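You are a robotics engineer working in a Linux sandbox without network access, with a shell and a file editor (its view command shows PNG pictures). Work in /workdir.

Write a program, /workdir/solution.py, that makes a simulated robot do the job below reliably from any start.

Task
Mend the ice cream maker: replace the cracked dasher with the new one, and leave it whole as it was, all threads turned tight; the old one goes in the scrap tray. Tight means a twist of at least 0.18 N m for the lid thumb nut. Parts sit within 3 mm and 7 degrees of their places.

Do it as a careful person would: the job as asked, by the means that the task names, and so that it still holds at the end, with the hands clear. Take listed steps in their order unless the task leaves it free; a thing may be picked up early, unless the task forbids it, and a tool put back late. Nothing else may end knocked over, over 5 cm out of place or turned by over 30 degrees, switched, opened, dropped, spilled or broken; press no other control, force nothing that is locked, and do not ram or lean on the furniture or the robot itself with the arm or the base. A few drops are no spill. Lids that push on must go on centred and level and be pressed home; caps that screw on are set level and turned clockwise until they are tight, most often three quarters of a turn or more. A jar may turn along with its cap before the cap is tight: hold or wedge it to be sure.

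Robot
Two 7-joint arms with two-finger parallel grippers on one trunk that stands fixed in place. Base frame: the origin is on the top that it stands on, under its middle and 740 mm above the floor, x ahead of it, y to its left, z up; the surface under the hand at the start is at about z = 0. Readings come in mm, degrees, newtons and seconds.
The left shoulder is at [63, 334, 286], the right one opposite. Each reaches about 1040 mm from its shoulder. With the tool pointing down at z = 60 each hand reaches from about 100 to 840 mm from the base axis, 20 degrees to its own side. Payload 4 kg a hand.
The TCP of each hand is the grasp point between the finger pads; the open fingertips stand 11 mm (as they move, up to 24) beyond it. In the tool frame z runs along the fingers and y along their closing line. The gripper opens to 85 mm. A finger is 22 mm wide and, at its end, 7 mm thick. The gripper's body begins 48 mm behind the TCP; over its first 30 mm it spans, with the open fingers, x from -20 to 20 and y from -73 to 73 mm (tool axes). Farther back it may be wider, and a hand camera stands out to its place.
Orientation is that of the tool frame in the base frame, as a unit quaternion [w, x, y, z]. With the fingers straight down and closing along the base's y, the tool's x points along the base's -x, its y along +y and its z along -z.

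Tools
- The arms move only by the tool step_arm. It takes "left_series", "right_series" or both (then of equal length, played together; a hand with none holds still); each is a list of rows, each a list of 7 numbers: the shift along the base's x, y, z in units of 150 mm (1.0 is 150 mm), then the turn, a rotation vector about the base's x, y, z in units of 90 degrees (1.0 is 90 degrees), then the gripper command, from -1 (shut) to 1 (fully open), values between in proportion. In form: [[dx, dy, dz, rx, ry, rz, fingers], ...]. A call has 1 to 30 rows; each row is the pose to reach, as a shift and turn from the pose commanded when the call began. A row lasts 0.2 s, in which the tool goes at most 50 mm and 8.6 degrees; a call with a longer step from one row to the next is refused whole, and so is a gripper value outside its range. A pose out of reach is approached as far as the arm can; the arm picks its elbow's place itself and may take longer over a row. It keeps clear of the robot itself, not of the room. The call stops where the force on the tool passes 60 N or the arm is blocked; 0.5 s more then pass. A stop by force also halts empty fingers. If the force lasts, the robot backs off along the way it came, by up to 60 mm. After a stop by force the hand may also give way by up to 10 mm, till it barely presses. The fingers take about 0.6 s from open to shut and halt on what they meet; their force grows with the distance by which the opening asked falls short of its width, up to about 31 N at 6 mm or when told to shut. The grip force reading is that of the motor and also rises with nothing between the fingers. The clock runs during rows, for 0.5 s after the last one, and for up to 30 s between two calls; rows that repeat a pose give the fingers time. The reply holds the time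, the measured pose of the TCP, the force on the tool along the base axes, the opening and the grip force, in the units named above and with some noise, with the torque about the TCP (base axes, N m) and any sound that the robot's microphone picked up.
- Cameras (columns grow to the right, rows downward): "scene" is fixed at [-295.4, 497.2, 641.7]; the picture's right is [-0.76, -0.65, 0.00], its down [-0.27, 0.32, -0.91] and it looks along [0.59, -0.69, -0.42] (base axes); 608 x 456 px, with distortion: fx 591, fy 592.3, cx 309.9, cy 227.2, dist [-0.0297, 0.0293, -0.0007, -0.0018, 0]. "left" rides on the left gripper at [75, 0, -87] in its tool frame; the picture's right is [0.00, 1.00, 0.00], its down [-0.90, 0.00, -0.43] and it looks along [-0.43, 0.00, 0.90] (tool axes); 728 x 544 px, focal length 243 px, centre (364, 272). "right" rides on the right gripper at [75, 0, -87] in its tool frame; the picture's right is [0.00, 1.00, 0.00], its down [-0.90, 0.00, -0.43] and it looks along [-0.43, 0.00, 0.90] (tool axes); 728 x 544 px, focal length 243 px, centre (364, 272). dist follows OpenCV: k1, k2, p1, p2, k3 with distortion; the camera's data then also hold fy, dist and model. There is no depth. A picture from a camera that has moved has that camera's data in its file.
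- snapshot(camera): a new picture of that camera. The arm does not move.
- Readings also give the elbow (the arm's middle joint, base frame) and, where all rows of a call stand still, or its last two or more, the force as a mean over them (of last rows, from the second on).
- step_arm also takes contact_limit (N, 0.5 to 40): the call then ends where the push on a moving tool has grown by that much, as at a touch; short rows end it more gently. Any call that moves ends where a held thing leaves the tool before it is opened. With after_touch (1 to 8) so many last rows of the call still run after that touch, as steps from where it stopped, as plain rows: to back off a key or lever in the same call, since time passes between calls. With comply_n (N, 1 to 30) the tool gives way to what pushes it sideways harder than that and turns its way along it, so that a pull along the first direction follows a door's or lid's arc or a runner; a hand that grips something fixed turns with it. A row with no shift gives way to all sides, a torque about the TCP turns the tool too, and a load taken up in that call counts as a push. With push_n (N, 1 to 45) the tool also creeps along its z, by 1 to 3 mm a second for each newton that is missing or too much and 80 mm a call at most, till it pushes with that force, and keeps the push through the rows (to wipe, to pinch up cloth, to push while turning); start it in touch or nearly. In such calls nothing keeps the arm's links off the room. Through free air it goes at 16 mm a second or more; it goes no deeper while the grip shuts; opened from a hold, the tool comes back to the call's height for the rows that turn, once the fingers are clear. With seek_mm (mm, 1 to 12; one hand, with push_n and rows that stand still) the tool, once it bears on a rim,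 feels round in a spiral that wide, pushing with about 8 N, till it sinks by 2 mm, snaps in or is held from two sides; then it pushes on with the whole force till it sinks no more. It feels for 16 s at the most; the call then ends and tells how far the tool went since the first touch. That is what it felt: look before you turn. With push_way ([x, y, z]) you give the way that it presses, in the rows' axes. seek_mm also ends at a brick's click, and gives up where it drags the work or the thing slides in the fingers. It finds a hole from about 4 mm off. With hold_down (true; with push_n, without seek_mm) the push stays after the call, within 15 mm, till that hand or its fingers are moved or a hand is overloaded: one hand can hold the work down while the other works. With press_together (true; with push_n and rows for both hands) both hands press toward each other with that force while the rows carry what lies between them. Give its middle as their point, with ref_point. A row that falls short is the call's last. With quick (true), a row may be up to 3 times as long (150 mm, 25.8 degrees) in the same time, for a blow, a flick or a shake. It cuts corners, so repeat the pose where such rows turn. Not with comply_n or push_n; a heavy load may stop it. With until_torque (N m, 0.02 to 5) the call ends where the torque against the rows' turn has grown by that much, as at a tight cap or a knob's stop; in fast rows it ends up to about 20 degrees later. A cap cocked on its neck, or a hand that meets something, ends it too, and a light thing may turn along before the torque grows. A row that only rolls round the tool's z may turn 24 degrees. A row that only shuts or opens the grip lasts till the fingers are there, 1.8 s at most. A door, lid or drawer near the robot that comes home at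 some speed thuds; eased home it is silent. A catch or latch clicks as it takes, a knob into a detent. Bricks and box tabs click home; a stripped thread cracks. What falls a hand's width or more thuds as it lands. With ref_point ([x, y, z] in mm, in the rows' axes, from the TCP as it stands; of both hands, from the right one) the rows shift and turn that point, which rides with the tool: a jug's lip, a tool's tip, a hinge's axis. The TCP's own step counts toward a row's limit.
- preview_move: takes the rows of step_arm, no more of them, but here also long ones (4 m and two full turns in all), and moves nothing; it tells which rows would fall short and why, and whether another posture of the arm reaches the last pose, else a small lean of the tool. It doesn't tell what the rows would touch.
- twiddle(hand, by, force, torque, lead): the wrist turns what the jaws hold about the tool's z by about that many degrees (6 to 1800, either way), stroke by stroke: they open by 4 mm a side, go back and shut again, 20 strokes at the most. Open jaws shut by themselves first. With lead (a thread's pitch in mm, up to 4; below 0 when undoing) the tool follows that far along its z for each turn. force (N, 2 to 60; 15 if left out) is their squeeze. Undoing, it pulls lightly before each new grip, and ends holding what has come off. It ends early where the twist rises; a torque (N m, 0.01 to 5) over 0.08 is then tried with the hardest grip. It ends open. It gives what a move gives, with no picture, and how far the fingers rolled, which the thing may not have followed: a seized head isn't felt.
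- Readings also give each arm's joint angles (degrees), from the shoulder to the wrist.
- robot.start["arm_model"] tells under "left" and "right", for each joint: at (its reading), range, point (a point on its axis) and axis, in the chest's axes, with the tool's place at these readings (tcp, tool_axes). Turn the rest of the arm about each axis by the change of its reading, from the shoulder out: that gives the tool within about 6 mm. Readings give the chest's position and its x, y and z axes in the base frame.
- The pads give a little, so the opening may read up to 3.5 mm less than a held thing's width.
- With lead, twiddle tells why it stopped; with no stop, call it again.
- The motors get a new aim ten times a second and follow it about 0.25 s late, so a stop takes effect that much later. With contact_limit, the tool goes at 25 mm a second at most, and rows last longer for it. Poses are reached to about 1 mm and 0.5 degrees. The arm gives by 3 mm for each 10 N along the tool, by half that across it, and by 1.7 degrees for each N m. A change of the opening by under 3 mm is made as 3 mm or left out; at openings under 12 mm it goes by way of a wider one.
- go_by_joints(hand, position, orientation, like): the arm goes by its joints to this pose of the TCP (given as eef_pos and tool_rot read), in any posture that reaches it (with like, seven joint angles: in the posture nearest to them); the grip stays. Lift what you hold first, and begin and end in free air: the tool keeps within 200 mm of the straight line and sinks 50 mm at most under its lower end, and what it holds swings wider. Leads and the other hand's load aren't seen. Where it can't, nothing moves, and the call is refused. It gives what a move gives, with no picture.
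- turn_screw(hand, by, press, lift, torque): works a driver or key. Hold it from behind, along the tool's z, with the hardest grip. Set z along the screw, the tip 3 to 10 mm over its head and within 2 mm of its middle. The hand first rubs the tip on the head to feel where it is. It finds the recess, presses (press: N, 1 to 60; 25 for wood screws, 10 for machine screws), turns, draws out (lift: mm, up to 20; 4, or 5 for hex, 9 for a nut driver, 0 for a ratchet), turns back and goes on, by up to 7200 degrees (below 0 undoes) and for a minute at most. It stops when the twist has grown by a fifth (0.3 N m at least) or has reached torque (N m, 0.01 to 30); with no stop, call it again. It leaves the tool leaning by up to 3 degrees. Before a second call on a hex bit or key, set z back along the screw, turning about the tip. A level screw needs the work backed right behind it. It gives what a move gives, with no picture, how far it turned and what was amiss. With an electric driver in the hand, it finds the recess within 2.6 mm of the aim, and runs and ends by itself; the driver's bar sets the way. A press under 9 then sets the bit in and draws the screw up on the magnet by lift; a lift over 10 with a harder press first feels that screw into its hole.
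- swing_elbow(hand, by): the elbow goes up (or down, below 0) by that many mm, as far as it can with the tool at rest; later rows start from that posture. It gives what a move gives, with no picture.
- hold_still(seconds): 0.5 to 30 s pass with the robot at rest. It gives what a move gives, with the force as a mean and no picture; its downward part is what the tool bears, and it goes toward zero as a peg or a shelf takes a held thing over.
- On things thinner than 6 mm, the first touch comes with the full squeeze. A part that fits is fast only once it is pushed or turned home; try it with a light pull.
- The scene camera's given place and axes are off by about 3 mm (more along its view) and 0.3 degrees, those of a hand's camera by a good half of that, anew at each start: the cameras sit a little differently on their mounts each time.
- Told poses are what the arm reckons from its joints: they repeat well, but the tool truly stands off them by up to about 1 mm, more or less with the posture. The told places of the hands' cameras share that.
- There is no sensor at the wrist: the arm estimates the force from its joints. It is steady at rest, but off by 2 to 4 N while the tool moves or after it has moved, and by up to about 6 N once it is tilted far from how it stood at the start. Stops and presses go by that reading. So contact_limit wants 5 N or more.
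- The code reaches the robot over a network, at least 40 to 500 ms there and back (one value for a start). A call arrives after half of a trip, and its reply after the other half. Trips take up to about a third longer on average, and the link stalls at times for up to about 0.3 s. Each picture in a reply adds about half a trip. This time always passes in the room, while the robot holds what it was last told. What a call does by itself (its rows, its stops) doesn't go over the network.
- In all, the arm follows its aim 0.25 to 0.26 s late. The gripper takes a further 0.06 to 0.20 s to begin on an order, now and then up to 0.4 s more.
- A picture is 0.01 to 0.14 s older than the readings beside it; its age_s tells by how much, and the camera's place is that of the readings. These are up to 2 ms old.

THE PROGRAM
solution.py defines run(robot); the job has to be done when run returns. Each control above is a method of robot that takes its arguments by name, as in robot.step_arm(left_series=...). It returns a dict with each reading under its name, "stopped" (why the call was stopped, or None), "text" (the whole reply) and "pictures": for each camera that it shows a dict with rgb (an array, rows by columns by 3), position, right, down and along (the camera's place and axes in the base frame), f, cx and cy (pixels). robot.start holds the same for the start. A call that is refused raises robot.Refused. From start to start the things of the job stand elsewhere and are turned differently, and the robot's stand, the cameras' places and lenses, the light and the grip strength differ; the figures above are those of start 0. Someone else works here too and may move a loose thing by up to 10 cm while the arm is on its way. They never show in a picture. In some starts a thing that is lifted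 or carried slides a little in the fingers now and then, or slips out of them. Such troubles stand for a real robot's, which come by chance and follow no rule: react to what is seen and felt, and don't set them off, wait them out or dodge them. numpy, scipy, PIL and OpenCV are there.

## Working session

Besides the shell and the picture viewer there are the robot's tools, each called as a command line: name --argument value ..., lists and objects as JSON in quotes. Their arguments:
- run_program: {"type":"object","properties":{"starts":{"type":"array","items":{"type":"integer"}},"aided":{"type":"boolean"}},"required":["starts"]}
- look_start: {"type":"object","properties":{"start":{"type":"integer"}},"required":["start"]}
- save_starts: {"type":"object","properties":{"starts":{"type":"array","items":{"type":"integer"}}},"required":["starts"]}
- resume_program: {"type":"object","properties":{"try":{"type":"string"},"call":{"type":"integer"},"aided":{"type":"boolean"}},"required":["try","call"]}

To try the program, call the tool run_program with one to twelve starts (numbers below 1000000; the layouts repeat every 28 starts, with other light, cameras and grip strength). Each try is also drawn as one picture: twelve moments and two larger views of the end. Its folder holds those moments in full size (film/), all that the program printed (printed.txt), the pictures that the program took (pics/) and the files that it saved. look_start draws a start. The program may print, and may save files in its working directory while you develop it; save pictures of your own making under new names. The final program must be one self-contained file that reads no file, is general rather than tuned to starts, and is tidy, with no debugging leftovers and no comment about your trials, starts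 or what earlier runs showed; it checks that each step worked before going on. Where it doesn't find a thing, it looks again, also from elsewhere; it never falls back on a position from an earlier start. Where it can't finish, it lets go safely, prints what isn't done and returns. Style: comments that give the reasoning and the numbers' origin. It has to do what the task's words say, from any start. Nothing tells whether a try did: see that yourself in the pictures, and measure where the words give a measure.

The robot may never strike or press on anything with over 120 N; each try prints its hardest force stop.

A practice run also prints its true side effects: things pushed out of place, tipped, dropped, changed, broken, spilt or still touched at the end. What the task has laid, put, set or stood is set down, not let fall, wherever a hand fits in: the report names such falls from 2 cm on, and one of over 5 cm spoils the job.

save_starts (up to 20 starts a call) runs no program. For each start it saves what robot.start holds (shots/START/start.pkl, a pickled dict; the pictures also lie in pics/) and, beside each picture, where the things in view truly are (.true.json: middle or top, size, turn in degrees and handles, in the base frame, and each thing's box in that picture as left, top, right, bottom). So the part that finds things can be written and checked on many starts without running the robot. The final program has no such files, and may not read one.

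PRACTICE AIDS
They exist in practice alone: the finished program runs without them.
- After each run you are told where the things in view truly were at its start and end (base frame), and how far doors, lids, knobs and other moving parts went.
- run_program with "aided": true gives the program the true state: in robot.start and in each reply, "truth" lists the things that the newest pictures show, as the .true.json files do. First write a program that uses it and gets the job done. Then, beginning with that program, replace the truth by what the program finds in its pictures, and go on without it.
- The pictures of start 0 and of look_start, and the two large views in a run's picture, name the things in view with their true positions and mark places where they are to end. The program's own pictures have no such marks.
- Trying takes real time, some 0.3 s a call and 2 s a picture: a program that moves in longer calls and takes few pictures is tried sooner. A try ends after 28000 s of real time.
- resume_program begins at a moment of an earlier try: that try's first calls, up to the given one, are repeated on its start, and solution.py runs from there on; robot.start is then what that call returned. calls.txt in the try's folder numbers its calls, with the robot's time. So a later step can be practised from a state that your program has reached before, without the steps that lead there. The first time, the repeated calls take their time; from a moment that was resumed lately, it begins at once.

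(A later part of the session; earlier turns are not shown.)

```bash
cd /workdir && cat dev/src/20_arm.py dev/src/30_vision.py
```

```text
# ----------------------------------------------------------------------------------------- arms

UPPER_ARM, FOREARM, HAND = 421.0, 314.0, 309.5  # from arm_model: shoulder, elbow, wrist, TCP
OPEN = 85.0
TOUCH = 6.0  # N; the force estimate is off by up to 4 N in motion


class Arm:
    """One arm: its readings, its kinematics and its moves."""

    def __init__(self, robot, side):
        self.robot, self.side, self.sign = robot, side, 1 if side == 'left' else -1
        model, chest = robot.start['arm_model'][side], np.array(robot.start['chest position'])
        self.model_joints, self.model_axes = np.array(model['at']), np.array(model['axis'])
        self.model_points = np.array(model['point']) + chest
        self.model_tool = shift(*np.array(model['tcp']) + chest)
        self.model_tool[:3, :3] = np.transpose(model['tool_axes'])
        stretched = self.forward(np.zeros((1, 7)))[1][0]
        self.shoulder = np.append(stretched[0, :2], stretched[1, 2])
        self.opening, self.load = OPEN, None
        self.read(robot.start)
        self.aim = self.pose.copy()  # the pose last commanded, from which the robot counts the rows

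    def read(self, reply):
        w, x, y, z = reply[f'{self.side}_tool_rot']
        self.pose = shift(*reply[f'{self.side}_eef_pos'])
        self.pose[:3, :3] = Rotation.from_quat([x, y, z, w]).as_matrix()
        self.joints = np.array(reply[f'{self.side}_joint angles'])
        self.force = np.array(reply[f'{self.side}_wrist_force'])
        self.gap = reply[f'{self.side}_finger_gap']

    def forward(self, postures):
        """Tool poses and joint points for a stack of postures."""
        carried, points = np.tile(np.eye(4), (len(postures), 1, 1)), []
        for axis, point, change in zip(self.model_axes, self.model_points, (postures - self.model_joints).T):
            points.append(apply(carried, point[None])[:, 0])
            step = np.tile(np.eye(4), (len(postures), 1, 1))
            step[:, :3, :3] = Rotation.from_rotvec(np.outer(change, axis), degrees=True).as_matrix()
            step[:, :3, 3] = point - step[:, :3, :3] @ point
            carried = carried @ step
        return carried @ self.model_tool, np.stack(points, 1)

    def inverse(self, poses, like=None):
        """Postures with the elbow straight up (third joint 0) for a stack of tool poses."""
        x, y, z = (poses[:, :3, 3] - HAND * poses[:, :3, 2] - self.shoulder).T
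        out, heading = np.hypot(x, y), np.arctan2(y, x)
        cosine = (out * out + z * z - UPPER_ARM ** 2 - FOREARM ** 2) / (2 * UPPER_ARM * FOREARM)
        elbow = np.arccos(np.clip(cosine, -1, 1))
        pitch = np.arctan2(out, z) - np.arctan2(FOREARM * np.sin(elbow), UPPER_ARM + FOREARM * np.cos(elbow))
        forearm = Rotation.from_euler('ZY', np.stack([heading, pitch + elbow], 1))
        wrist = forearm.inv().as_matrix() @ poses[:, :3, :3] @ np.diag([-1, -1, 1])
        # Of the wrist's two ways to get there, take the one whose forearm twist is nearer to `like`.
        near = 0.0 if like is None else np.radians(self.sign * like[..., 4])
        way = np.where(np.cos(near) * wrist[:, 0, 2] + np.sin(near) * wrist[:, 1, 2] > 0, 1, -1)
        twist = np.arctan2(way * wrist[:, 1, 2], way * wrist[:, 0, 2])
        bend = way * np.arccos(np.clip(wrist[:, 2, 2], -1, 1))
        roll = np.arctan2(way * wrist[:, 2, 1], -way * wrist[:, 2, 0])
        return np.degrees(np.stack([-self.sign * heading, pitch, 0 * pitch, elbow,
                                    self.sign * twist, bend, self.sign * roll], 1))

    @staticmethod
    def strain(postures):
        """A cost that grows toward the joints' limits and is infinite just short of them."""
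        heading, _, _, elbow, twist, bend, roll = np.abs(postures).T
        roll = roll + np.minimum(twist, 40) / 2  # with a twisted forearm the roll drifts in straight moves
        cost = (np.maximum(elbow - 130, 0) / 8 + np.maximum(50 - elbow, 0) / 15 + np.maximum(25 - bend, 0) / 15
                + np.maximum(bend - 100, 0) / 15 + (roll / 150) ** 2 + twist / 150)
        within = (heading < 150) & (elbow > 14) & (elbow < 143) & (twist < 150) & (bend < 114) & (roll < 166)
        return np.where(within, cost, np.inf)

    def call(self, control, **arguments):
        """Use a control of the robot, take its readings and see that the load is still there."""
        try:
            reply = control(**arguments)
        except self.robot.Refused as refusal:
            raise Trouble(f'the {self.side} arm refused a move: {refusal}') from None
        self.read(reply)
        self.aim = self.pose.copy()
        if self.load is not None and self.gap < self.load.width - 6:
            part, self.load = self.load, None
            part.on, part.local = None, None
            raise Trouble(f'the {part.name} slipped out of the fingers')
        if 'out of reach' in reply['text']:
            raise Trouble(f'the {self.side} arm fell short of its aim')
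        return reply

    def step(self, way=(0, 0, 0), rotation=(0, 0, 0), mm=40.0, degrees=8.0, hold=0, **options):
        """Shift and turn in even rows of at most `mm` and `degrees`; True if an option stopped it."""
        count = int(max(np.linalg.norm(way) / mm, np.linalg.norm(rotation) / degrees)) + 1
        whole = np.append(np.divide(way, 150), np.divide(rotation, 90))
        rows = [[*map(float, whole * min((i + 1) / count, 1)), 2 * self.opening / OPEN - 1]
                for i in range(count + hold)]
        aim = turn(*rotation) @ self.aim
        aim[:3, 3] = self.aim[:3, 3] + way
        stopped = self.call(self.robot.step_arm, **{f'{self.side}_series': rows}, **options)['stopped']
        if stopped and not options:
            raise Trouble(f'the {self.side} arm was stopped: {stopped}')
        if stopped:
            aim[2, 3] = self.pose[2, 3]
        if not apart(aim, self.pose, 5, 2):
            self.aim = aim
        return bool(stopped)

    def move(self, pose, **options):
        return self.step(*difference(self.aim, pose), **options)

    def feel(self, z, mm=5.0, beyond=0.0):
        """Go straight up or down to a height and a little `beyond` it, unless something is met.

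        Gives how far short of the height the hand ends. An early stop counts only once it repeats,
        as the force estimate drifts. The stop comes 0.25 s late: rows of 2 mm add 8 N, of 5 mm 20 N.
        """
        way = np.sign(z - self.aim[2, 3])
        while True:
            before = self.pose[2, 3]
            rest = abs(z + way * beyond - self.aim[2, 3])
            stopped = self.step((0, 0, way * min(rest, 28 * mm)), mm=mm, contact_limit=TOUCH)
            short = way * (z - self.pose[2, 3])
            if short < 3 or way * (self.pose[2, 3] - before) < 1:
                return short
            if stopped:
                mm = min(mm, 2.0)

    def roll(self, angle, rise=0.0, **options):
        """Turn the upright hand, anticlockwise seen from above. Faster rows would swing the elbow."""
        return self.step((0, 0, rise), (0, 0, angle), degrees=13, **options)

    def swing(self, pose, posture):
        x, y, z, w = map(float, Rotation.from_matrix(pose[:3, :3]).as_quat())
        reply = self.call(self.robot.go_by_joints, hand=self.side, position=pose[:3, 3].tolist(),
                          orientation=[w, x, y, z], like=posture.tolist())
        if reply['stopped'] or apart(self.pose, pose, 8, 4):
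            raise Trouble(f'the {self.side} arm did not arrive: {reply["stopped"]}')
        self.aim = pose.copy()

    def jaws(self, opening):
        self.opening = opening
        self.step(hold=1)

    def grip(self, part):
        self.jaws(0)
        if abs(self.gap - part.width) > 4:  # the pads give by up to 3.5 mm
            found = self.gap
            self.jaws(min(part.width + 30, OPEN))
            raise Trouble(f'the fingers closed to {found:.0f} mm instead of on the {part.name}')


# --------------------------------------------------------------------------------------- vision

CAMERA = np.array([[0, -0.9027, -0.4303, 74.53], [1, 0, 0, 0.08], [0, -0.4303, 0.9027, -87.17], [0, 0, 0, 1]])


def ramp(values, low, high):
    return np.clip((values - low) / (high - low), 0, 1)


class View:
    def __init__(self, picture, arm):
        self.rgb, self.focal = picture['rgb'].astype(np.float32), picture['f']
        self.centre = np.array([picture['cx'], picture['cy']]) - 0.5
        self.arm, self.tool, self.gap = arm, arm.pose.copy(), arm.gap
        self.camera = self.tool @ CAMERA

    def project(self, points):
        local = (points - self.camera[:3, 3]) @ self.camera[:3, :3]
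        return local[..., :2] / np.maximum(local[..., 2:], 1) * self.focal + self.centre


def table_outline(views):
    grid = np.dstack([*np.mgrid[0:1100:10, -900:900:10], np.zeros((110, 180))])
    seen = np.zeros(grid.shape[:2], np.uint8)
    for view in views:
        r, g, b = np.moveaxis(np.log(cv2.GaussianBlur(view.rgb, (0, 0), 2) + 10), 2, 0)
        warm = (r - g > 0.1) & (g - b > 0.15)
        if warm.mean() < 0.05:
            continue
        wood = warm & (r - b > 0.7 * np.percentile((r - b)[warm], 90))
        flat = cv2.remap(wood.astype(np.uint8), view.project(grid).astype(np.float32), None, cv2.INTER_NEAREST)
        seen |= cv2.morphologyEx(flat, cv2.MORPH_OPEN, np.ones((6, 6)))
    feet = TRUNK.points[TRUNK.points[:, 2] < 10]
    points = np.vstack([grid[seen > 0], feet])[:, :2]
    return points[ConvexHull(points).vertices]


class Eyes:
    def __init__(self, robot, world, arms):
        self.robot, self.world, self.arms = robot, world, arms

    def start_views(self):
        return [View(self.robot.start['pictures'][arm.side], arm) for arm in self.arms]

    def look(self, arm):
        return View(self.robot.snapshot(camera=arm.side)['pictures'][arm.side], arm)
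```

```bash
cd /workdir && cat dev/src/40_plan.py
```

```text
# ------------------------------------------------------------------------------------- planning

# Balls (x, y, z, radius in the tool frame) round the half-open fingers, the gripper's body,
# the camera on its bracket and the wrist.
HAND_BALLS = np.array([(0, 34, 8, 16), (0, -34, 8, 16), (0, 46, -22, 20), (0, -46, -22, 20),
                       (0, 50, -60, 26), (0, -50, -60, 26), (0, 0, -85, 42), (0, 0, -130, 46),
                       (82, 0, -100, 32), (45, 0, -125, 26), (0, 0, -185, 72), (0, 0, -250, 52)], float)
LINK_RADIUS = 55.0
# The arms' columns, and the camera mast that leans back from between them.
TRUNK = Thing('trunk', [Piece(None, True, (50, 50, 170), shift(60, y, 170)) for y in (330, -330)]
              + [cylinder(None, 65, (0, 130)), box(None, (-22, 22), (-22, 22), (0, 800), shift(15) @ turn(y=-12.5))],
              local=np.eye(4))
WRIST_FLIP = 50.0  # degrees; postures further apart than this are not joined by a straight move
HOVER = 60.0  # a hand this high over its work has it in the middle of its picture
PEEK = shift(x=-100)  # the lid hides the tub from the camera unless the hand stands back so far


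def insets(points, corners):
    """How far points lie within each side of a convex outline whose corners run anticlockwise."""
    sides = np.roll(corners, -1, axis=0) - corners
    inward = sides[:, ::-1] * [-1, 1] / np.linalg.norm(sides, axis=1)[:, None]
    return points[..., :2] @ inward.T - (corners * inward).sum(1)


class Planner:
    """Chooses hands, grasps, places and ways that are within reach and clear of everything."""

    def __init__(self, world, arms):
        self.world, self.arms, self.last = world, arms, None

    def other(self, arm):
        return self.arms[arm is self.arms[0]]

    @staticmethod
    def balls(arm, postures, part=None, held=None):
        """Centres (per posture) and radii of balls round an arm, its hand and the part it holds."""
        tools, joints = arm.forward(postures)
        links = [np.linspace(joints[:, a], joints[:, b], 7, axis=1)[:, first:] for a, b, first in ((1, 3, 3), (3, 5, 1))]
        centres = [apply(tools, HAND_BALLS[:, :3]), *links]
        radii = [HAND_BALLS[:, 3], np.full(10, LINK_RADIUS)]
        if part is not None:
            centres.append(apply(tools @ held, part.points))
            radii.append(np.full(len(part.points), 4.0))
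        return np.concatenate(centres, 1), np.concatenate(radii)

    def clearance(self, balls, ignore=()):
        """For each posture, the least distance of its balls from the things on the table."""
        centres, radii = balls
        things = [t for t in self.world.placed() if t not in ignore and not isinstance(t.on, Arm)]
        room = np.min([thing.distance(centres) for thing in things + [TRUNK]], axis=0) - radii
        return room.min(1)

    def room(self, balls, ignore=()):
        """Like clearance, with a wall along the table's long edge behind the leaflet."""
        room = self.clearance(balls, ignore)
        if self.world.leaflet.local is None:
            return room
        corners = self.world.table
        sides = np.roll(corners, -1, axis=0) - corners
        wall = np.argmax(-sides @ self.world.leaflet.pose[:2, 0])
        return np.minimum(room, (insets(balls[0], corners)[..., wall] - balls[1]).min(1))

    def rests(self, arm):
        """Where an idle arm may wait, and its balls there; further outward it leaves the other more room."""
        poses = np.array([shift(*arm.shoulder[:2]) @ turn(z=arm.sign * outward) @ shift(out, 0, 400) @ turn(z=180) @ DOWN
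                          for outward, out in ((0, 190), (0, 300), (35, 220), (60, 290), (85, 340))])
        centres, radii = self.balls(arm, arm.inverse(poses))
        room = self.room((centres, radii), self.world.parts)
        free = room >= min(40, room[:2].min())
        return poses[free], (centres[free], radii)

    @staticmethod
    def between(balls, others):
        """The gap between two arms, for each posture of the one and each of the other."""
        gaps = np.linalg.norm(balls[0][:, None, :, None] - others[0][:, None], axis=-1)
        return (gaps - balls[1][:, None] - others[1]).min((2, 3))

    def cost(self, arm, tools, lift, ignore, part=None, held=None):
        """How awkward it is to work at each tool pose and to come and go from `lift` above it."""
        high = arm.inverse(shift(z=lift) @ tools)
        low = arm.inverse(tools, high)
        cost = np.where(np.abs(high - low).max(1) < WRIST_FLIP, 0.0, np.inf)
        others = self.rests(self.other(arm))[1]
        for postures in (low, high):
            cost += arm.strain(postures) / 2
            fit = np.isfinite(cost)
            if fit.any():
                room = self.room(self.balls(arm, postures[fit], part, held), ignore)
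                gaps = self.between(self.balls(arm, postures[fit]), others)
                cost[fit] += np.where((room > 6) & (gaps.max(1) > 25),
                                      np.maximum(30 - room, 0) / 15 + (gaps < 60).sum(1) / 8, np.inf)
        return cost

    def goal(self, arm, part, held, base, places, costs):
        """The best of some places on a base (None: the table) for a part held so, and its cost."""
        tools = (places if base is None else base.pose @ places) @ inv(held)
        costs = costs + np.where(lean_of(tools) < 60, lean_of(tools) / 30, np.inf)
        likely = np.argsort(costs + arm.strain(arm.inverse(tools)))[:40]
        places, tools, costs = places[likely], tools[likely], costs[likely]
        ignore = [part] + (self.world.stack(base) if base else [])
        lift = part.lift if base is self.world.tub else HOVER
        costs = costs + self.cost(arm, tools, lift, ignore, part, held)
        if base is self.world.tub and part is self.world.lid:
            costs = costs + self.cost(arm, shift(z=lift) @ tools @ PEEK, 0, [part], part, held) / 4
        return places[costs.argmin()], costs.min()

    def carry(self, part, grips, base, places, costs):
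        """The hand and the grasp to take a part with, so that it can be put at one of the places."""
        lift = part.lift if part.on is self.world.tub else HOVER
        tools, choices = part.pose @ grips, []
        for arm in self.arms:
            taking = self.cost(arm, tools, lift, self.world.stack(part)) + lean_of(tools) / 25 + (arm is not self.last) / 2
            if part in self.world.nuts:
                taking += self.sweep(arm, part)[2]
            for grip, cost in zip(grips, taking):
                if np.isfinite(cost):
                    choices.append((cost + self.goal(arm, part, inv(grip), base, places, costs)[1], arm, grip))
        cost, arm, grip = min(choices, key=lambda choice: choice[0], default=(np.inf, None, None))
        if not np.isfinite(cost):
            raise Trouble(f'neither hand can take the {part.name} and bring it to its place')
        return arm, grip

    def sweep(self, arm, nut):
        """The widest range of the hand's yaw that is free over a nut's stud, and its cost."""
        tool = shift(*(self.world.tub.pose @ nut.seat @ nut.grasps[0])[:3, 3])
        heading = -arm.sign * arm.inverse((tool @ DOWN)[None])[0, 0]
        yaws = heading + np.arange(-160, 161, 10)  # the last joint is at 0 with the camera outward
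        tools = np.array([tool @ turn(z=yaw + 180) @ DOWN for yaw in yaws])
        costs = self.cost(arm, tools, nut.lift, self.world.stack(self.world.tub) + [nut])
        edges = np.flatnonzero(np.diff(np.r_[0, np.isfinite(costs), 0])).reshape(-1, 2)
        first, end = max(edges, key=lambda edge: edge[1] - edge[0], default=(0, 0))
        if end - first < 7:
            return 0.0, 0.0, np.inf
        return yaws[first], yaws[end - 1], costs[first:end].min() + 33 / (end - first)

    def spots(self, part):
        """Free places on the table for a part, and their costs."""
        grid = np.array(list(product(range(160, 760, 30), range(-690, 691, 30), [0])), float)
        yaws = range(0, 360, 45)
        places = np.array([shift(*point) for point in grid])[:, None] @ np.array([turn(z=yaw) for yaw in yaws])
        places = places.reshape(-1, 4, 4)
        outline = apply(places, part.points[ConvexHull(part.points[:, :2]).vertices])
        inside = insets(outline, self.world.table).min((1, 2)) > 50
        places, outline = places[inside], outline[inside]
        outline = np.concatenate([outline, (outline + places[:, None, :3, 3]) / 2], axis=1)
        room = self.clearance((outline, 0.0), [part])
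        way = np.linalg.norm(places[:, :2, 3] - self.world.tub.pose[:2, 3], axis=1)
        costs = np.where(room > 20, np.maximum(70 - room, 0) / 25 + way / 250, np.inf)
        best = np.argsort(costs)[:600]
        return places[best], costs[best]

    def route(self, arm, target):
        """Poses and postures that lead to a pose in free air: straight up, across by the joints
        (if need be by way of a high place in front of the arm) and straight down."""
        other = self.other(arm)
        others = self.balls(other, other.joints[None])
        load = (arm.load, arm.load.local) if arm.load else ()

        def above(pose, posture):
            stops = [(0, pose, posture)]
            for rise in (40, 80, 130, 190, 260):
                lower = arm.inverse(stops[-1][1][None], stops[-1][2])
                higher = arm.inverse((shift(z=rise) @ pose)[None], lower)
                if np.isinf(arm.strain(higher)[0]) or np.abs(higher - lower).max() > WRIST_FLIP:
                    break
                stops.append((rise, shift(z=rise) @ pose, higher[0]))
            return stops

        starts, ends = above(arm.pose, arm.joints), above(target, arm.inverse(target[None])[0])
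        middles = [[]]
        for out, z in ((400, 340), (500, 380), (330, 460)):
            posture = arm.inverse((shift(*arm.shoulder[:2]) @ shift(out, 0, z) @ DOWN)[None])[0]
            posture[[0, 6]] = (arm.inverse(arm.pose[None])[0] + ends[0][2])[[0, 6]] / 2
            middles.append([(300, arm.forward(posture[None])[0][0], posture)])
        ways = [[start, *middle, end] for start, middle, end in product(starts, middles, ends)]

        def room(postures):
            balls = self.balls(arm, postures, *load)
            return min(self.room(balls).min(), (balls[0][..., 2] - balls[1]).min(), self.between(balls, others).min())

        here, there = room(arm.joints[None]), room(ends[0][2][None])
        given = min(here, there)  # no way is wider than its own ends
        best, most = None, -np.inf
        for way in sorted(ways, key=lambda way: sum(stop[0] for stop in way)):
            found = min(room(np.linspace(a[2], b[2], 30)) for a, b in zip(way, way[1:]))
            if found > most + 3:
                best, most = way, found
            if found > min(25, given - 3):
                return way
        if there < 0 or most < min(5, given - 3):
            raise Trouble(f'the {arm.side} arm has no free way')
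        return best

    def travel(self, arm, target):
        if apart(arm.pose, target, 25, 12):
            way = self.route(arm, target)
            if way[0][0]:
                arm.move(way[0][1])
            for (_, _, before), (_, pose, posture) in zip(way, way[1:]):
                # go_by_joints must keep within 200 mm of the straight line: a wide swing goes in two.
                halfway = arm.forward((before + posture)[None] / 2)[0][0]
                if np.linalg.norm((halfway - (arm.pose + pose) / 2)[:3, 3]) > 140:
                    arm.swing(halfway, (before + posture) / 2)
                arm.swing(pose, posture)
        if apart(arm.pose, target, 3, 1.5):
            arm.move(target)

    def go(self, arm, target):
        """Bring a hand to a pose in free air, with the other arm out of its way."""
        other, self.last = self.other(arm), arm
        load = (arm.load, arm.load.local) if arm.load else ()
        poses = np.array([shift(z=rise) @ pose for pose in (arm.pose, target) for rise in (-60, 0, 100)])
        rests, others = self.rests(other)
        gaps = self.between(self.balls(arm, arm.inverse(poses), *load), others).min(0)
        good = rests[gaps >= min(60, gaps.max())]
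        if all(apart(other.pose, pose, 20, 20) for pose in good):
            self.travel(other, good[0])
        self.travel(arm, target)
```

```bash
cd /workdir && cat dev/src/50_job.py dev/src/60_run.py dev/log.py dev/aid.py
```

```text
# ------------------------------------------------------------------------------------------ job

PITCH = 1.0  # mm a turn: the studs are M6
THREAD = 1080.0  # degrees from a nut's first bite to its seat
TIGHT = 0.3  # N m: well over the 0.18 asked for, and under the 0.45 at which the tub turns along


class Job:
    def __init__(self, robot):
        self.robot, self.world = robot, World()
        self.arms = [Arm(robot, 'left'), Arm(robot, 'right')]
        self.planner, self.eyes = Planner(self.world, self.arms), Eyes(robot, self.world, self.arms)

    # ---- looking

    def survey(self):
        """Look over the table from one place after another until every thing is found."""
        views = self.eyes.start_views()
        self.world.table = table_outline(views)
        for arm in self.arms:  # up and back from the leaflet's top, whose place is not known yet
            if arm.pose[2, 3] < 360:
                arm.step((*(arm.shoulder[:2] - arm.pose[:2, 3]) / 6, 370 - arm.pose[2, 3]))
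        for arm in sorted(self.arms, key=lambda arm: arm.sign * arm.pose[1, 3]):
            self.planner.travel(arm, shift(340, arm.sign * 200, 390) @ turn(z=180) @ DOWN)
            views.append(self.eyes.look(arm))
        self.world.table = table_outline([view for view in views if view])
        for thing in self.world.bases:
            if not self.eyes.find(thing, views):
                raise Trouble(f'the {thing.name} is not to be seen')

    def confirm(self, view, thing):
        """Take a thing's exact place from a picture; if it is not where it was, the plan is void."""
        before = thing.pose
        if not self.eyes.follow(thing, view):
            raise Trouble(f'the {thing.name} is not where it was')
        if apart(before, thing.pose, 15, 10):
            raise Trouble(f'the {thing.name} has moved')

    # ---- taking and putting

    def approach(self, arm, part, grip):
        """Look at a part from just above it and bring the open fingers round it."""
        self.planner.go(arm, shift(z=min(HOVER, part.lift)) @ part.pose @ grip)
        if arm.opening < OPEN:
            arm.jaws(OPEN)
        self.confirm(self.eyes.look(arm), part.root)
        tool = part.pose @ grip
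        arm.opening = part.width + 24
        arm.move(shift(z=45) @ tool)
        if arm.feel(tool[2, 3]) > 3:
            raise Trouble(f'the fingers met something on their way to the {part.name}')

    def lift(self, arm, part):
        height = arm.pose[2, 3] + (part.lift if part.on is self.world.tub else HOVER)
        clear = arm.pose[2, 3] + (part.entry if part.on is self.world.tub else 15)
        if part.on is not None and arm.feel(clear) > 3:
            arm.jaws(part.width + 24)
            raise Trouble(f'the {part.name} does not come free')
        part.rest(arm, arm.pose @ self.held)
        arm.load = part
        arm.step((0, 0, height - arm.pose[2, 3]))

    def take(self, part, base, places, costs):
        """Get a part into the hand that can best bring it to one of the places."""
        if isinstance(part.on, Arm):
            return part.on
        arm, grip = self.planner.carry(part, part.grasps, base, places, costs)
        self.approach(arm, part, grip)
        if part in self.world.nuts and part.on is self.world.tub:
            self.unscrew(arm, part)
            self.held = inv(grip)
        else:
            arm.grip(part)
            self.held = inv(arm.pose) @ part.pose
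        self.lift(arm, part)
        return arm

    def bring(self, arm, part, base, places, costs):
        """Carry a part to over its place and look at both; gives the place as it is seen now."""
        place, cost = self.planner.goal(arm, part, part.local, base, places, costs)
        if not np.isfinite(cost):
            raise Trouble(f'the {part.name} cannot be brought to its place as it is held')
        pose = place if base is None else base.pose @ place
        hover = shift(z=part.lift if base is self.world.tub else HOVER) @ pose @ inv(part.local)
        self.planner.go(arm, hover @ PEEK if base is self.world.tub and part is self.world.lid else hover)
        view = self.eyes.look(arm)
        self.eyes.follow(part, view)
        if base is None:
            return place
        self.confirm(view, base)
        return base.pose @ place

    def release(self, arm, part, base, pose):
        arm.load = None
        part.rest(base, pose)
        arm.jaws(part.width + 24)
        arm.step((0, 0, HOVER), mm=20)

    def set_down(self, part, base, places, costs):
        """Put a part on the table or in the tray, letting go only once it is felt to rest there."""
        arm = self.take(part, base, places, costs)
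        pose = self.bring(arm, part, base, places, costs)
        tool = pose @ inv(part.local)
        arm.move(shift(z=40) @ tool)
        # A dasher that lies tips in the fingers under 3 N, too little to feel: it is taken by height.
        beyond = 8 if base is None else 2
        if arm.feel(tool[2, 3] + 6) > 3 or abs(arm.feel(tool[2, 3], 2, beyond)) > 6:
            raise Trouble(f'the {part.name} did not come to rest at the height expected')
        self.release(arm, part, base, pose)

    def insert(self, part, places, proud=0.0):
        """Lower a part onto the machine until it is no more than `proud` short of its seat."""
        tub, costs = self.world.tub, np.zeros(len(places))
        arm = self.take(part, tub, places, costs)
        pose = self.bring(arm, part, tub, places, costs)
        arm.move(shift(z=part.lift) @ pose @ inv(part.local))
        height = part.entry
        for nudge in part.nudges:
            tool = pose @ nudge @ inv(part.local)
            arm.move(shift(z=height + 5) @ tool)
            height = proud + arm.feel(tool[2, 3] + proud, 2 if height < 30 else 3, beyond=5)
            if height < proud + 3:
                return arm, pose
            arm.step((0, 0, 4))
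        raise Trouble(f'the {part.name} stops {height:.0f} mm above its seat')

    # ---- threads

    def wind(self, arm, nut, angle):
        """Turn a nut by an angle (positive undoes it) in strokes as long as the room allows.

        The fingers are round the nut at the start, open or shut, and hold it at the end.
        """
        low, high, cost = self.planner.sweep(arm, nut)
        if not np.isfinite(cost):
            raise Trouble(f'there is no room to turn the {nut.name}')
        way, left = np.sign(angle), abs(angle)
        middle = (low + high) / 2
        yaw = middle + (yaw_of(arm.pose) - middle + 180) % 360 - 180
        while left > 0:
            room = high - yaw if way > 0 else yaw - low
            wanted = min(left, high - low)
            if room < (min(wanted, 60) if arm.opening == 0 else wanted):
                arm.jaws(nut.width + 12)
                arm.roll(way * (room - wanted))
                yaw, room = yaw + way * (room - wanted), wanted
            if arm.opening > 0:
                arm.grip(nut)
            stroke = way * min(left, room)
            arm.roll(stroke, stroke / 360 * PITCH)
            yaw, left = yaw + stroke, left - abs(stroke)

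    def holds(self, arm):
        """Try a gripped nut with a light pull: on its thread it resists with the tub's weight."""
        arm.step(hold=2)
        slack = arm.force[2]
        arm.step((0, 0, 3), hold=3)
        pull = slack - arm.force[2]
        arm.step((0, 0, -3))
        return pull > 3

    def unscrew(self, arm, nut):
        self.wind(arm, nut, THREAD - 200)
        self.holds(arm)
        self.wind(arm, nut, 320)
        for _ in range(8):
            if not self.holds(arm):
                return
            self.wind(arm, nut, 180)
        raise Trouble(f'the {nut.name} does not come off')

    def screw_on(self, nut):
        if nut.on is not self.world.tub:
            places = np.array([nut.seat @ turn(z=yaw) for yaw in range(0, 360, 20)])
            arm, pose = self.insert(nut, places, proud=THREAD / 360 * PITCH)
            arm.load = None
            nut.rest(self.world.tub, pose)
            self.wind(arm, nut, -(THREAD - 90))
        for _ in range(3):
            reply = arm.call(self.robot.twiddle, hand=arm.side, by=300, lead=PITCH, torque=TIGHT, force=30)
            arm.opening = nut.width + 12
            if 'rose' in reply['text']:
                break
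        else:
            raise Trouble(f'the {nut.name} does not get tight')
        self.release(arm, nut, self.world.tub, nut.pose)

    # ---- the steps

    def park(self, part):
        self.set_down(part, None, *self.planner.spots(part))

    def scrap(self, part):
        # Lying along the tray with its foot on the floor (4 mm up), the shaft rising by 9 degrees:
        # that keeps the fingertips off the floor and leaves the dasher 1 cm to sink.
        skews = (0, -12, 12, -24, 24)
        places = [turn(z=end + skew) @ shift(-75, 0, 9) @ turn(y=81) @ turn(z=face)
                  for skew in skews for end in (0, 180) for face in (90, -90)]
        self.set_down(part, self.world.tray, np.array(places), np.repeat(np.abs(skews) / 20, 4))

    def fit(self, part):
        turns = (0,) if part is self.world.crank or part is self.world.lid else (0, 180)
        arm, pose = self.insert(part, np.array([part.seat @ turn(z=yaw) for yaw in turns]))
        self.release(arm, part, self.world.tub, pose)

    def steps(self):
        world = self.world
        return [*[(f'take off the {part.name}', self.park, part) for part in (world.crank, *world.nuts, world.lid)],
                ('lay the cracked dasher in the scrap tray', self.scrap, world.old),
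                ('put in the new dasher', self.fit, world.new),
                ('put on the lid', self.fit, world.lid),
                *[(f'screw the {nut.name} tight', self.screw_on, nut) for nut in world.nuts],
                ('put on the crank', self.fit, world.crank)]

    def back_off(self):
        """Raise the hands from their work, so that a step can start afresh."""
        for arm in self.arms:
            if arm.load is None and arm.opening == 0:
                arm.jaws(min(arm.gap + 24, OPEN))
            height = 310 if arm.load in (self.world.old, self.world.new) else 250
            if arm.pose[2, 3] < height - 5:
                arm.feel(height)

    def attempt(self, name, step, *arguments):
        for again in range(6):
            try:
                if again:
                    self.back_off()
                    self.recover()
                step(*arguments)
                return True
            except Trouble as trouble:
                print(f'Trying to {name}: {trouble}.')
        return False

    def recover(self):
        if len(self.world.placed()) < len(self.world.bases + self.world.parts):
            self.survey()
            raise SystemExit

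    def run(self):
        steps = [('find the things', self.survey), *self.steps()]
        while steps and self.attempt(*steps[0]):
            steps.pop(0)
        self.attempt('withdraw the hands', self.back_off)
        if steps:
            print('Not done: ' + '; '.join(step[0] for step in steps) + '.')


def run(robot):
    Job(robot).run()


# ================= development only: logging =================
import pickle, time, sys
np.set_printoptions(suppress=True, precision=1, linewidth=250)
_LOG = open('log.txt', 'w'); _LOOKS = []; _S = {'clock': 0, 'n': 0, 'step': ''}
def log(*a): print(*a, file=_LOG, flush=True)
_call = Arm.call
def _where():
    f = sys._getframe(2); n = []
    while f and len(n) < 3:
        if f.f_code.co_name not in ('step', 'call', 'wrapped'): n.append(f.f_code.co_name)
        f = f.f_back
    return '<'.join(n)
def call(self, control, **a):
    w = _where()
    def wrapped(**a):
        r = control(**a); self.read(r); _S['clock'] = r['clock']; _S['n'] += 1
        extra = [l[:110] for l in r['text'].split('\n') if not l.startswith(('left_', 'right_', 'chest', 'clock', 'left joints', 'right joints'))]
        extra = ['TOUCH' if 'changed by as much' in l else l for l in extra]
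        e = Rotation.from_matrix((self.pose @ DOWN)[:3, :3]).as_euler('xyz', degrees=True)
        log('%3d %5.1f' % (_S['n'], r['clock']), self.side[0], w, self.pose[:3, 3], e, 'f', self.force, 'tz', r[self.side + '_torque'][2], 'gap', self.gap, 'q', self.joints.round().astype(int), *extra)
        return r
    return _call(self, wrapped, **a)
Arm.call = call
def _state(world):
    return {t.name: (None if t.on is None else getattr(t.on, 'name', None) or t.on.side, t.local) for t in world.bases + world.parts}
class _Spy:
    def __init__(s, robot): s._r = robot
    def __getattr__(s, n): return getattr(s._r, n)
    def snapshot(s, camera):
        r = s._r.snapshot(camera=camera); _S['n'] += 1; job = _S['job']
        t = r.get('truth'); _S['truth'] = t = t['things'] if isinstance(t, dict) else t
        p = r['pictures'][camera]; name = 'look%03d.png' % len(_LOOKS)
        cv2.imwrite(name, np.ascontiguousarray(p['rgb'][..., ::-1]))
        _LOOKS.append(dict(file=name, camera=camera, picture={k: v for k, v in p.items() if k != 'rgb'}, truth=t, step=_S['step'], where=_where(), call=_S['n'],
                           state=_state(job.world), table=job.world.table, arms={a.side: (a.pose, a.gap, a.joints, a.opening) for a in job.arms}))
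        pickle.dump(_LOOKS, open('looks.pkl', 'wb')); log('%3d LOOK' % _S['n'], name, camera, _where())
        return r
_attempt = Job.attempt
def attempt(self, name, step, *a):
    _S['step'] = name; log('====', name, 'call', _S['n'])
    def step2(*a):
        try: step(*a)
        except Trouble as t: log('!!!! TROUBLE', t); raise
    return _attempt(self, name, step2, *a)
Job.attempt = attempt
def run(robot):
    pickle.dump(dict(robot.start), open('start.pkl', 'wb'))
    job = _S['job'] = Job(_Spy(robot)); t0 = time.process_time()
    job.run(); log('cpu', time.process_time() - t0)


# ================= development only: truth in place of vision =================
_NAMES = {'tub': 'ice cream tub', 'crank': 'ice cream crank', 'lid': 'ice cream lid', 'first thumb nut': 'lid thumb nut', 'second thumb nut': 'lid thumb nut',
          'dasher holder': 'new dasher', 'scrap tray': 'scrap', 'leaflet': 'ice cream leaflet'}
def true_pose(thing, truth):
    c = []
    for t in truth:
        if t['name'] == _NAMES.get(thing.name, thing.name):
            mid = (thing.low + thing.high) / 2
            P = shift(*t.get('centre', t.get('top'))) @ turn(z=t['yaw']) @ shift(*-mid)
            if not isinstance(thing.on, Arm): P[2, 3] = 0
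            c.append((P, t.get('tilt', 0)))
    if thing.local is not None: c.sort(key=lambda P: np.linalg.norm((P[0] - thing.pose)[:3, 3]))
    return c[0] if c else (None, 0)
class Eyes(Eyes):
    def find(s, thing, views):
        t = s.robot.start['truth']; t = t['things'] if isinstance(t, dict) else t
        P = true_pose(thing, sum([l['truth'] for l in _LOOKS[::-1]], []) + t)[0]
        thing.local = P
        return P is not None
    def follow(s, thing, view):
        P, tilt = true_pose(thing, _S['truth'])
        if P is None: log('   not in truth', thing.name); return True
        if 'nut' in thing.name: P[:3, :3] = thing.pose[:3, :3]
        d = difference(thing.pose, P); log('   truth - believed', thing.name, *d, 'tilt', tilt)
        if np.linalg.norm(d[0]) > 3 and tilt < 30: print('   off', _S['step'], thing.name, *d, tilt)
        if tilt < 30 and (not isinstance(thing.on, Arm) or apart(thing.pose, P, 1.5, 1.5)): thing.rest(thing.on, P)
        return True
```

```bash
cd /workdir && cat dev/fake.py dev/fakeall.sh dev/lay.py dev/mont.py dev/cal.py dev/geo.py dev/crop.py; cat shots/0/pics/000_scene.true.json | head -c 4000
```

```text
"""kinematic stand-in for the robot, to try the planner on all layouts"""
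import sys,pickle,time,glob; sys.path.insert(0,'/workdir/dev')
from lay import truth
src=''.join(open(f).read() for f in sorted(glob.glob('/workdir/dev/src/[0-9]*.py')))
open('/tmp/fake_src.py','w').write(src); exec(compile(src,'/tmp/fake_src.py','exec'))
from kin import Kin
np.set_printoptions(suppress=True,precision=1,linewidth=200)
class Fake:
    class Refused(Exception): pass
    def __init__(s,n):
        s.start=pickle.load(open(f'/workdir/shots/{n}/start.pkl','rb')); s.K={h:Kin(s.start,h) for h in('left','right')}
        s.q={h:s.K[h].q0.copy() for h in s.K}; s.gap={h:85. for h in s.K}; s.t=0; s.warn=[]
    def reply(s,text='',stopped=None):
        r={'text':text,'stopped':stopped,'clock':s.t}
        for h in s.K:
            p,R,J,P=s.K[h].fk(s.q[h]); q=Rotation.from_matrix(R).as_quat()
            r.update({h+'_eef_pos':p,h+'_tool_rot':[q[3],*q[:3]],h+'_joint angles':s.q[h].copy(),h+'_wrist_force':[0,0,0],h+'_torque':[0,0,0],h+'_finger_gap':s.gap[h]})
        return r
    def ik(s,h,p1,R1):
        for k in range(8):
            p,R,J,P=s.K[h].fk(s.q[h]); J[:3]/=1000; e=np.r_[(p1-p)/1000,Rotation.from_matrix(R1@R.T).as_rotvec()]
            if abs(e).max()<1e-4: break
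            s.q[h]+=np.degrees(J.T@np.linalg.solve(J@J.T+1e-5*np.eye(6),e))*(.5 if k==0 else 1)
        r=s.K[h].rng; bad=(s.q[h]<r[:,0])|(s.q[h]>r[:,1])
        if bad.any() or abs(e).max()>2e-3:
            w=f'LIMIT {s.step} {h} j{np.flatnonzero(bad)+1}'
            if w not in s.warn: s.warn.append(w)
    def step_arm(s,left_series=None,right_series=None,**o):
        h='left' if left_series else 'right'; rows=np.array(left_series or right_series); assert len(rows)<=30,len(rows)
        p0,R0=s.K[h].fk(s.q[h])[:2]; arm=s.job.arms[h=='right']; stop=None
        for r in rows:
            d=r[:3]*150
            if arm.load is not None and 'contact_limit' in o:
                P=arm.load.pose; w=s.job.world; seat=w.tub.pose@arm.load.seat
                floor=seat[2,3]+3*(arm.load in w.nuts) if np.linalg.norm((P-seat)[:2,3])<20 else 9*(arm.load is w.old)
                if P[2,3]+d[2]<floor: d[2]=floor-P[2,3]; stop='touch'
            s.ik(h,p0+d,Rotation.from_rotvec(r[3:6]*90,degrees=True).as_matrix()@R0); s.t+=.2
            if stop: break
        s.t+=.8; g=(rows[-1,6]+1)*42.5; s.gap[h]=g if g>1 else s.part.width
        return s.reply(stopped=stop)
    def go_by_joints(s,hand,position,orientation,like):
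        s.t+=1+abs(s.q[hand]-like).max()/50; s.q[hand]=np.array(like); s.ik(hand,np.array(position),Rotation.from_quat([*orientation[1:],orientation[0]]).as_matrix()); return s.reply()
    def twiddle(s,hand,**k): s.t+=18; s.gap[hand]=40; return s.reply('rose')
class Eyes(Eyes):
    def follow(s,*a,**k): return True
    def look(s,*a): return None
    def find(s,thing,views,*a,**k):
        if thing in s.world.bases: thing.local=s.robot.lay[s.world.bases.index(thing)]
        return True
def layout(n,rng=None):
    T=truth(n); L=[]
    for k in('ice cream tub','new dasher','scrap','ice cream leaflet'):
        t=T[k][0]; L.append(shift(*t.get('centre',t.get('top'))[:2])@turn(z=t['yaw']))
    if rng is not None:
        W=World()
        while True:
            M=[shift(*rng.uniform(-40,40,2))@l@turn(z=rng.uniform(-20,20)) for l in L]
            for b,m in zip(W.bases,M): b.local=m
            if min(a.distance(apply(b.pose,b.points)).min() for a in W.bases+[TRUNK] for b in W.bases if a is not b)>25: return M
    return L
def trial(n,rng=None):
    r=Fake(n); r.lay=layout(n,rng); j=r.job=Job(r); log=[]; t0=time.time()
    att=j.attempt
    def attempt(name,step,*a):
        r.step=name; r.part=a[0] if a else getattr(r,"part",None)
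        try: step(*a); return True
        except Trouble as t: log.append(f'\n    FAIL {name}: {t} {[(l[:2,3].round(),round(yaw_of(l))) for l in r.lay]}'); return False
    j.attempt=attempt; car=j.planner.carry
    def carry(part,*a):
        arm,g=car(part,*a); log.append('%s%d'%(arm.side[0].upper(),round(np.degrees(np.arccos(-g[2,2]))))); return arm,g
    j.planner.carry=carry
    ro=j.planner.route
    def route(arm,target):
        try: return ro(arm,target)
        except Trouble:
            P=j.planner; o=P.other(arm); ob=P.balls(o,o.joints[None]); load=(arm.load,arm.load.local) if arm.load else ()
            for tag,q in(('from',arm.joints[None]),('to',arm.inverse(target[None]))):
                b=P.balls(arm,q,*load)
                log.append('\n      %s q%s p%s other %.0f (at %s) '%(tag,q[0].round(),arm.forward(q)[0][0,:3,3].round(),P.between(b,ob).min(),o.pose[:3,3].round())+'room %.0f'%P.room(b)[0]+str({t.name:(round((t.distance(b[0])-b[1]).min()),int((t.distance(b[0])-b[1]).argmin())) for t in j.world.placed()+[TRUNK] if t is not arm.load and (t.distance(b[0])-b[1]).min()<25}))
            raise
    j.planner.route=route
    j.holds=lambda arm: 'screw' in r.step
    j.run(); print(n,'sim %d cpu %d'%(r.t,time.time()-t0),*log,r.warn,flush=True)
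if __name__=='__main__':
    a=sys.argv[1:]; rng=None
    if a and a[0][0]=='r': rng=np.random.default_rng(int(a.pop(0)[1:]))
    for n in map(int,a) if a else range(28): trial(n,rng)
export OMP_NUM_THREADS=1; cd /workdir; (python3 dev/fake.py $1 $(seq 0 13) > /tmp/a.txt 2>&1 &  sleep 1; python3 dev/fake.py $1 $(seq 14 27) > /tmp/b.txt 2>&1; wait); cat /tmp/a.txt /tmp/b.txt | grep -v '^Not done' | cut -c1-220
import json,pickle,glob
def truth(s):
    T={}
    for c in ('scene','left','right'):
        for t in json.load(open(f'/workdir/shots/{s}/pics/000_{c}.true.json'))['things']:
            k=t['name']
            L=T.setdefault(k,[])
            key=t.get('centre',t.get('top'))
            if not any(o.get('centre',o.get('top'))==key for o in L): L.append(t)
    return T
if __name__=='__main__':
  for s in range(28):
    T=truth(s); d=pickle.load(open(f'/workdir/shots/{s}/start.pkl','rb'))
    print('---',s,d['left_eef_pos'],d['right_eef_pos'],d['chest position'],d['pictures']['scene']['position'],d['pictures']['scene']['rgb'].shape,d['pictures']['scene']['f'],d['pictures']['left']['rgb'].shape,d['pictures']['left']['f'])
    for k in sorted(T):
        for t in T[k]:
            if k!='scrap': print('   ',k,t['centre'],t['size'],t['yaw'],t['foot_top_z'])
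import sys
from PIL import Image, ImageDraw
def mont(files,out,cols=4,w=480,labels=None):
    ims=[Image.open(f).convert('RGB') if isinstance(f,str) else Image.fromarray(f) for f in files]
    h=int(w*ims[0].height/ims[0].width)
    rows=(len(ims)+cols-1)//cols
    M=Image.new('RGB',(cols*w,rows*h))
    for i,im in enumerate(ims):
        im=im.resize((w,h),Image.LANCZOS)
        if labels: 
            d=ImageDraw.Draw(im); d.rectangle([0,0,7*len(str(labels[i]))+4,12],fill='black'); d.text((2,0),str(labels[i]),fill='yellow')
        M.paste(im,((i%cols)*w,(i//cols)*h))
    M.save(out)
if __name__=='__main__':
    mont(sys.argv[4:],sys.argv[1],int(sys.argv[2]),int(sys.argv[3]),[f[-28:] for f in sys.argv[4:]])
import numpy as np, cv2, json, glob, pickle
from scipy.spatial.transform import Rotation as Rot
from scipy.ndimage import map_coordinates, gaussian_filter1d
from scipy.optimize import least_squares
np.set_printoptions(suppress=True,precision=2,linewidth=200)
ps=[];Rs=[]
for s in range(28):
    d=pickle.load(open(f'shots/{s}/start.pkl','rb'))
    for h in('left','right'):
        q=d[h+'_tool_rot']; R=Rot.from_quat([*q[1:],q[0]]).as_matrix(); c=d['pictures'][h]
        ps.append(R.T@(c['position']-d[h+'_eef_pos'])); Rs.append(R.T@np.stack([c['right'],c['down'],c['along']],1))
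CP=np.mean(ps,0); CR=Rot.from_matrix(np.mean(Rs,0)).as_matrix()
def proj(P,m):
    R=Rot.from_rotvec(m[3:],degrees=True).as_matrix()@CR; c=(P-CP-m[:3])@R
    return c[:,:2]/c[:,2:]*242.7+[363.5,271.5]
segs=[]
for s in(1,-1):
    segs+=[([8,s*42.5,11],[-8,s*42.5,11]),([-11,s*42.5,8],[-11,s*42.5,-23]),([-17,s*7,-48],[-17,s*16,-48]),([-17,s*6,-48],[-17,s*1,-49.5]),([17.5,s*33,-37],[17.5,s*19,-54])]
def edges(g,m,segs,r):
    out=[]
    for k,(a,b) in enumerate(segs):
        P=np.linspace(a,b,10); u=proj(P,m); t=u[-1]-u[0]; n=np.array([t[1],-t[0]])/np.hypot(*t)
        if n@(np.array([364,300])-u.mean(0))<0: n=-n
        s=np.arange(-r,r+.01,.25); X=u[:,None]+s[None,:,None]*n
        pr=map_coordinates(g,[X[...,1],X[...,0]],order=1); d=gaussian_filter1d(pr,3,order=1,axis=1)
        j=d[:,1:-1].argmax(1)+1; i=np.arange(10); den=d[i,j-1]-2*d[i,j]+d[i,j+1]
        o=s[j]+.125*(d[i,j-1]-d[i,j+1])/np.minimum(den,-1e-6)
        out.append((P,u+o[:,None]*n,np.tile(n,(10,1))))
    return [np.concatenate(x) for x in zip(*out)]
def calib(rgb,segs,rot=0.1):
    g=rgb[...,0].astype(np.float32); m=np.zeros(6)
    for r in(16,8,5):
        P,U,N=edges(g,m,segs,r)
        f=lambda m:np.r_[((proj(P,m)-U)*N).sum(1)/.5,m[3:]/rot,m[:3]/5]
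        m=least_squares(f,m,loss='soft_l1').x
    return m,np.median(((U-proj(P,m))*N).sum(1).reshape(-1,10),1),np.median(((U-proj(P,m*0))*N).sum(1).reshape(-1,10),1)
if __name__=='__main__':
    print(CP,np.std(ps,0),CR.round(4).tolist())
    ims=[cv2.imread(f)[...,::-1] for f in sorted(glob.glob('shots/*/pics/000_left.png')+glob.glob('shots/*/pics/000_right.png'))]
    mean=np.median(ims,0).astype(np.uint8); big=cv2.resize(mean,None,fx=3,fy=3)
    for a,b in segs:
        u=((proj(np.array([a,b],float),np.zeros(6))+.5)*3).astype(int); cv2.line(big,tuple(u[0]),tuple(u[1]),(255,0,0),1)
    cv2.imwrite('dev/m1.png',big[850:,300:1900,::-1])
import sys; sys.path.insert(0,'dev')
from cal import *
from mont import mont
half=[([8,42.5,11],[-8,42.5,11]),([-11,42.5,8],[-11,42.5,-23]),([9.09,8.6,-48],[9.09,13.5,-48]),([19.5,27.71,-51.24],[19.5,21.29,-58.83])]
segs=[(np.array(p)*[1,s,1],np.array(q)*[1,s,1]) for s in(1,-1) for p,q in half]
def rz(a): return Rot.from_euler('z', a, degrees=True).as_matrix()
class V:
    def __init__(s,f,m,c,yaw):
        s.im=cv2.imread(f)[...,::-1]; j=json.load(open(f[:-3]+'json'))
        T=Rot.from_matrix(np.stack([j['right'],j['down'],j['along']],1)).as_matrix()@CR.T
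        p=np.array(j['position'])+T@(m[:3]+[.67,0,0]); R=T@Rot.from_rotvec(m[3:],degrees=True).as_matrix()@CR
        s.p=rz(-yaw)@(p-c); s.R=rz(-yaw)@R
    def proj(s,P):
        c=(P-s.p)@s.R; return c[...,:2]/c[...,2:]*242.7+[363.5,271.5]
    def rect(s,plane,val,ur,vr,k=6,step=10):
        U,W=np.meshgrid(np.arange(ur[0],ur[1],1/k),np.arange(vr[1],vr[0],-1/k))
        P={'z':np.dstack([U,W,0*U+val]),'y':np.dstack([U,0*U+val,W]),'x':np.dstack([0*U+val,U,W])}[plane]
        o=cv2.remap(np.ascontiguousarray(s.im),s.proj(P).astype(np.float32),None,cv2.INTER_CUBIC)
        g=o.copy()
        for u in range(-(-ur[0]//step)*step,ur[1],step):
            x=int((u-ur[0])*k); cv2.line(g,(x,0),(x,9999),(0,0,255),1); cv2.putText(o,str(u),(x+2,10),0,.35,(0,0,255));cv2.putText(g,str(u),(x+2,10),0,.35,(0,0,255))
        for v in range(-(-vr[0]//step)*step,vr[1],step):
            y=int((vr[1]-v)*k); cv2.line(g,(0,y),(9999,y),(0,0,255),1); cv2.putText(o,str(v),(0,y-2),0,.35,(0,0,255));cv2.putText(g,str(v),(0,y-2),0,.35,(0,0,255))
        return cv2.addWeighted(o,.7,g,.3,0)
def paste(ims,out,W=1700):
    from PIL import Image
    x=y=h=0; pos=[]
    for im in ims:
        if x+im.shape[1]>W and x>0: x=0;y+=h;h=0
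        pos.append((x,y)); x+=im.shape[1]+4; h=max(h,im.shape[0]+4)
    M=Image.new('RGB',(max(p[0]+im.shape[1] for p,im in zip(pos,ims)),y+h))
    for p,im in zip(pos,ims): M.paste(Image.fromarray(im),p)
    M.save(out)
if __name__=='__main__':
    P='runs/007_start19/pics/%03d_right.png'; P4='runs/004_start19/pics/%03d_right.png'
    m=calib(cv2.imread(P%160)[...,::-1],segs)[0]; print(m)
    c=np.array([316.8,-167.4,0]); y=-60.6
    a=V(P%164,m,c,y); b=V(P%142,m,c,y); d=V(P%166,m,c,y)
    k=V(P%142,m,np.array([440.7,-320.3,0]),-60.8)
    k2=V(P4%22,m,np.array([440.7,-320.3,0]),-60.8)
    n=V(P%157,m,np.array([450.6,-140.6,0]),17)
    paste([a.rect('z',115,(-110,110),(-40,75),4),b.rect('z',121,(60,110),(-25,75),4),b.rect('z',153,(-25,25),(-30,25),8,5),d.rect('y',0,(-60,105),(10,175),4),
      k.rect('y',7,(-25,70),(-5,55),6,5),k.rect('y',16,(-25,30),(-5,55),6,5),k2.rect('z',24,(-25,80),(-22,22),6,5),n.rect('y',0,(-20,20),(-15,35),8,5),d.rect('y',18,(60,110),(80,125),8,5)],'dev/m1.png')
import sys
from PIL import Image
# usage: crop.py out scale file:x0,y0,x1,y1[:r] ...
out=sys.argv[1]; k=float(sys.argv[2]); ims=[]
for a in sys.argv[3:]:
    p=a.split(':'); im=Image.open(p[0]).convert('RGB')
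    if len(p)>2: im=im.rotate(180)
    if len(p)>1: im=im.crop(tuple(map(int,p[1].split(','))))
    ims.append(im.resize((int(im.width*k),int(im.height*k)),Image.BICUBIC))
W=1600; x=y=h=0; pos=[]
for im in ims:
    if x+im.width>W and x>0: x=0;y+=h;h=0
    pos.append((x,y)); x+=im.width; h=max(h,im.height)
M=Image.new('RGB',(max(p[0]+im.width for p,im in zip(pos,ims)),y+h))
for p,im in zip(pos,ims): M.paste(im,p)
M.save(out)
{"time_s": 0.0, "things": [{"name": "ice cream tub", "centre": [248.0, -164.0, 68.0], "size": [204.0, 140.0, 135.0], "yaw": -35.0, "tilt": 0, "foot_top_z": [0.0, 135.0], "box": [276, 277, 359, 382]}, {"name": "new dasher", "centre": [214.0, -418.0, 82.0], "size": [96.0, 10.0, 152.0], "yaw": -71.0, "tilt": 0, "foot_top_z": [6.0, 158.0], "box": [405, 235, 419, 309]}, {"name": "ice cream lid", "centre": [248.0, -164.0, 134.0], "size": [204.0, 140.0, 38.0], "yaw": -35.0, "tilt": 0, "foot_top_z": [115.0, 153.0], "box": [276, 273, 359, 338]}, {"name": "ice cream crank", "centre": [267.0, -177.0, 176.0], "size": [77.0, 32.0, 46.0], "yaw": -35.0, "tilt": 1, "foot_top_z": [153.0, 199.0], "box": [305, 244, 330, 288]}, {"name": "lid thumb nut", "centre": [176.0, -114.0, 132.0], "size": [28.0, 28.0, 21.0], "yaw": -35.0, "tilt": 0, "foot_top_z": [121.0, 142.0], "box": [324, 312, 342, 331]}, {"name": "lid thumb nut", "centre": [321.0, -214.0, 132.0], "size": [28.0, 28.0, 21.0], "yaw": -35.0, "tilt": 0, "foot_top_z": [121.0, 142.0], "box": [297, 261, 310, 277]}, {"name": "cracked dasher", "centre": [248.0, -164.0, 94.0], "size": [96.0, 10.0, 152.0], "yaw": -35.0, "tilt": 0, "foot_top_z": [18.0, 170.0], "box": [310, 304, 324, 320]}, {"name": "scrap", "top": [379.0, 134.0, 4.0], "size": [194.0, 134.0], "yaw": -61.0}, {"name": "ice cream leaflet", "centre": [588.0, -223.0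, 133.0], "size": [420.0, 193.0, 265.0], "yaw": -96.0, "tilt": 0, "foot_top_z": [0.0, 265.0], "box": [105, 142, 307, 340]}, {"name": "scrap tray", "centre": [379.0, 134.0, 15.0], "size": [200.0, 140.0, 30.0], "yaw": -61.0, "tilt": 0, "foot_top_z": [0.0, 30.0], "box": [88, 355, 194, 426]}, {"name": "dasher holder", "centre": [214.0, -418.0, 11.0], "size": [110.0, 70.0, 21.0], "yaw": -71.0, "tilt": 0, "foot_top_z": [0.0, 21.0], "box": [386, 282, 428, 323]}]}
```

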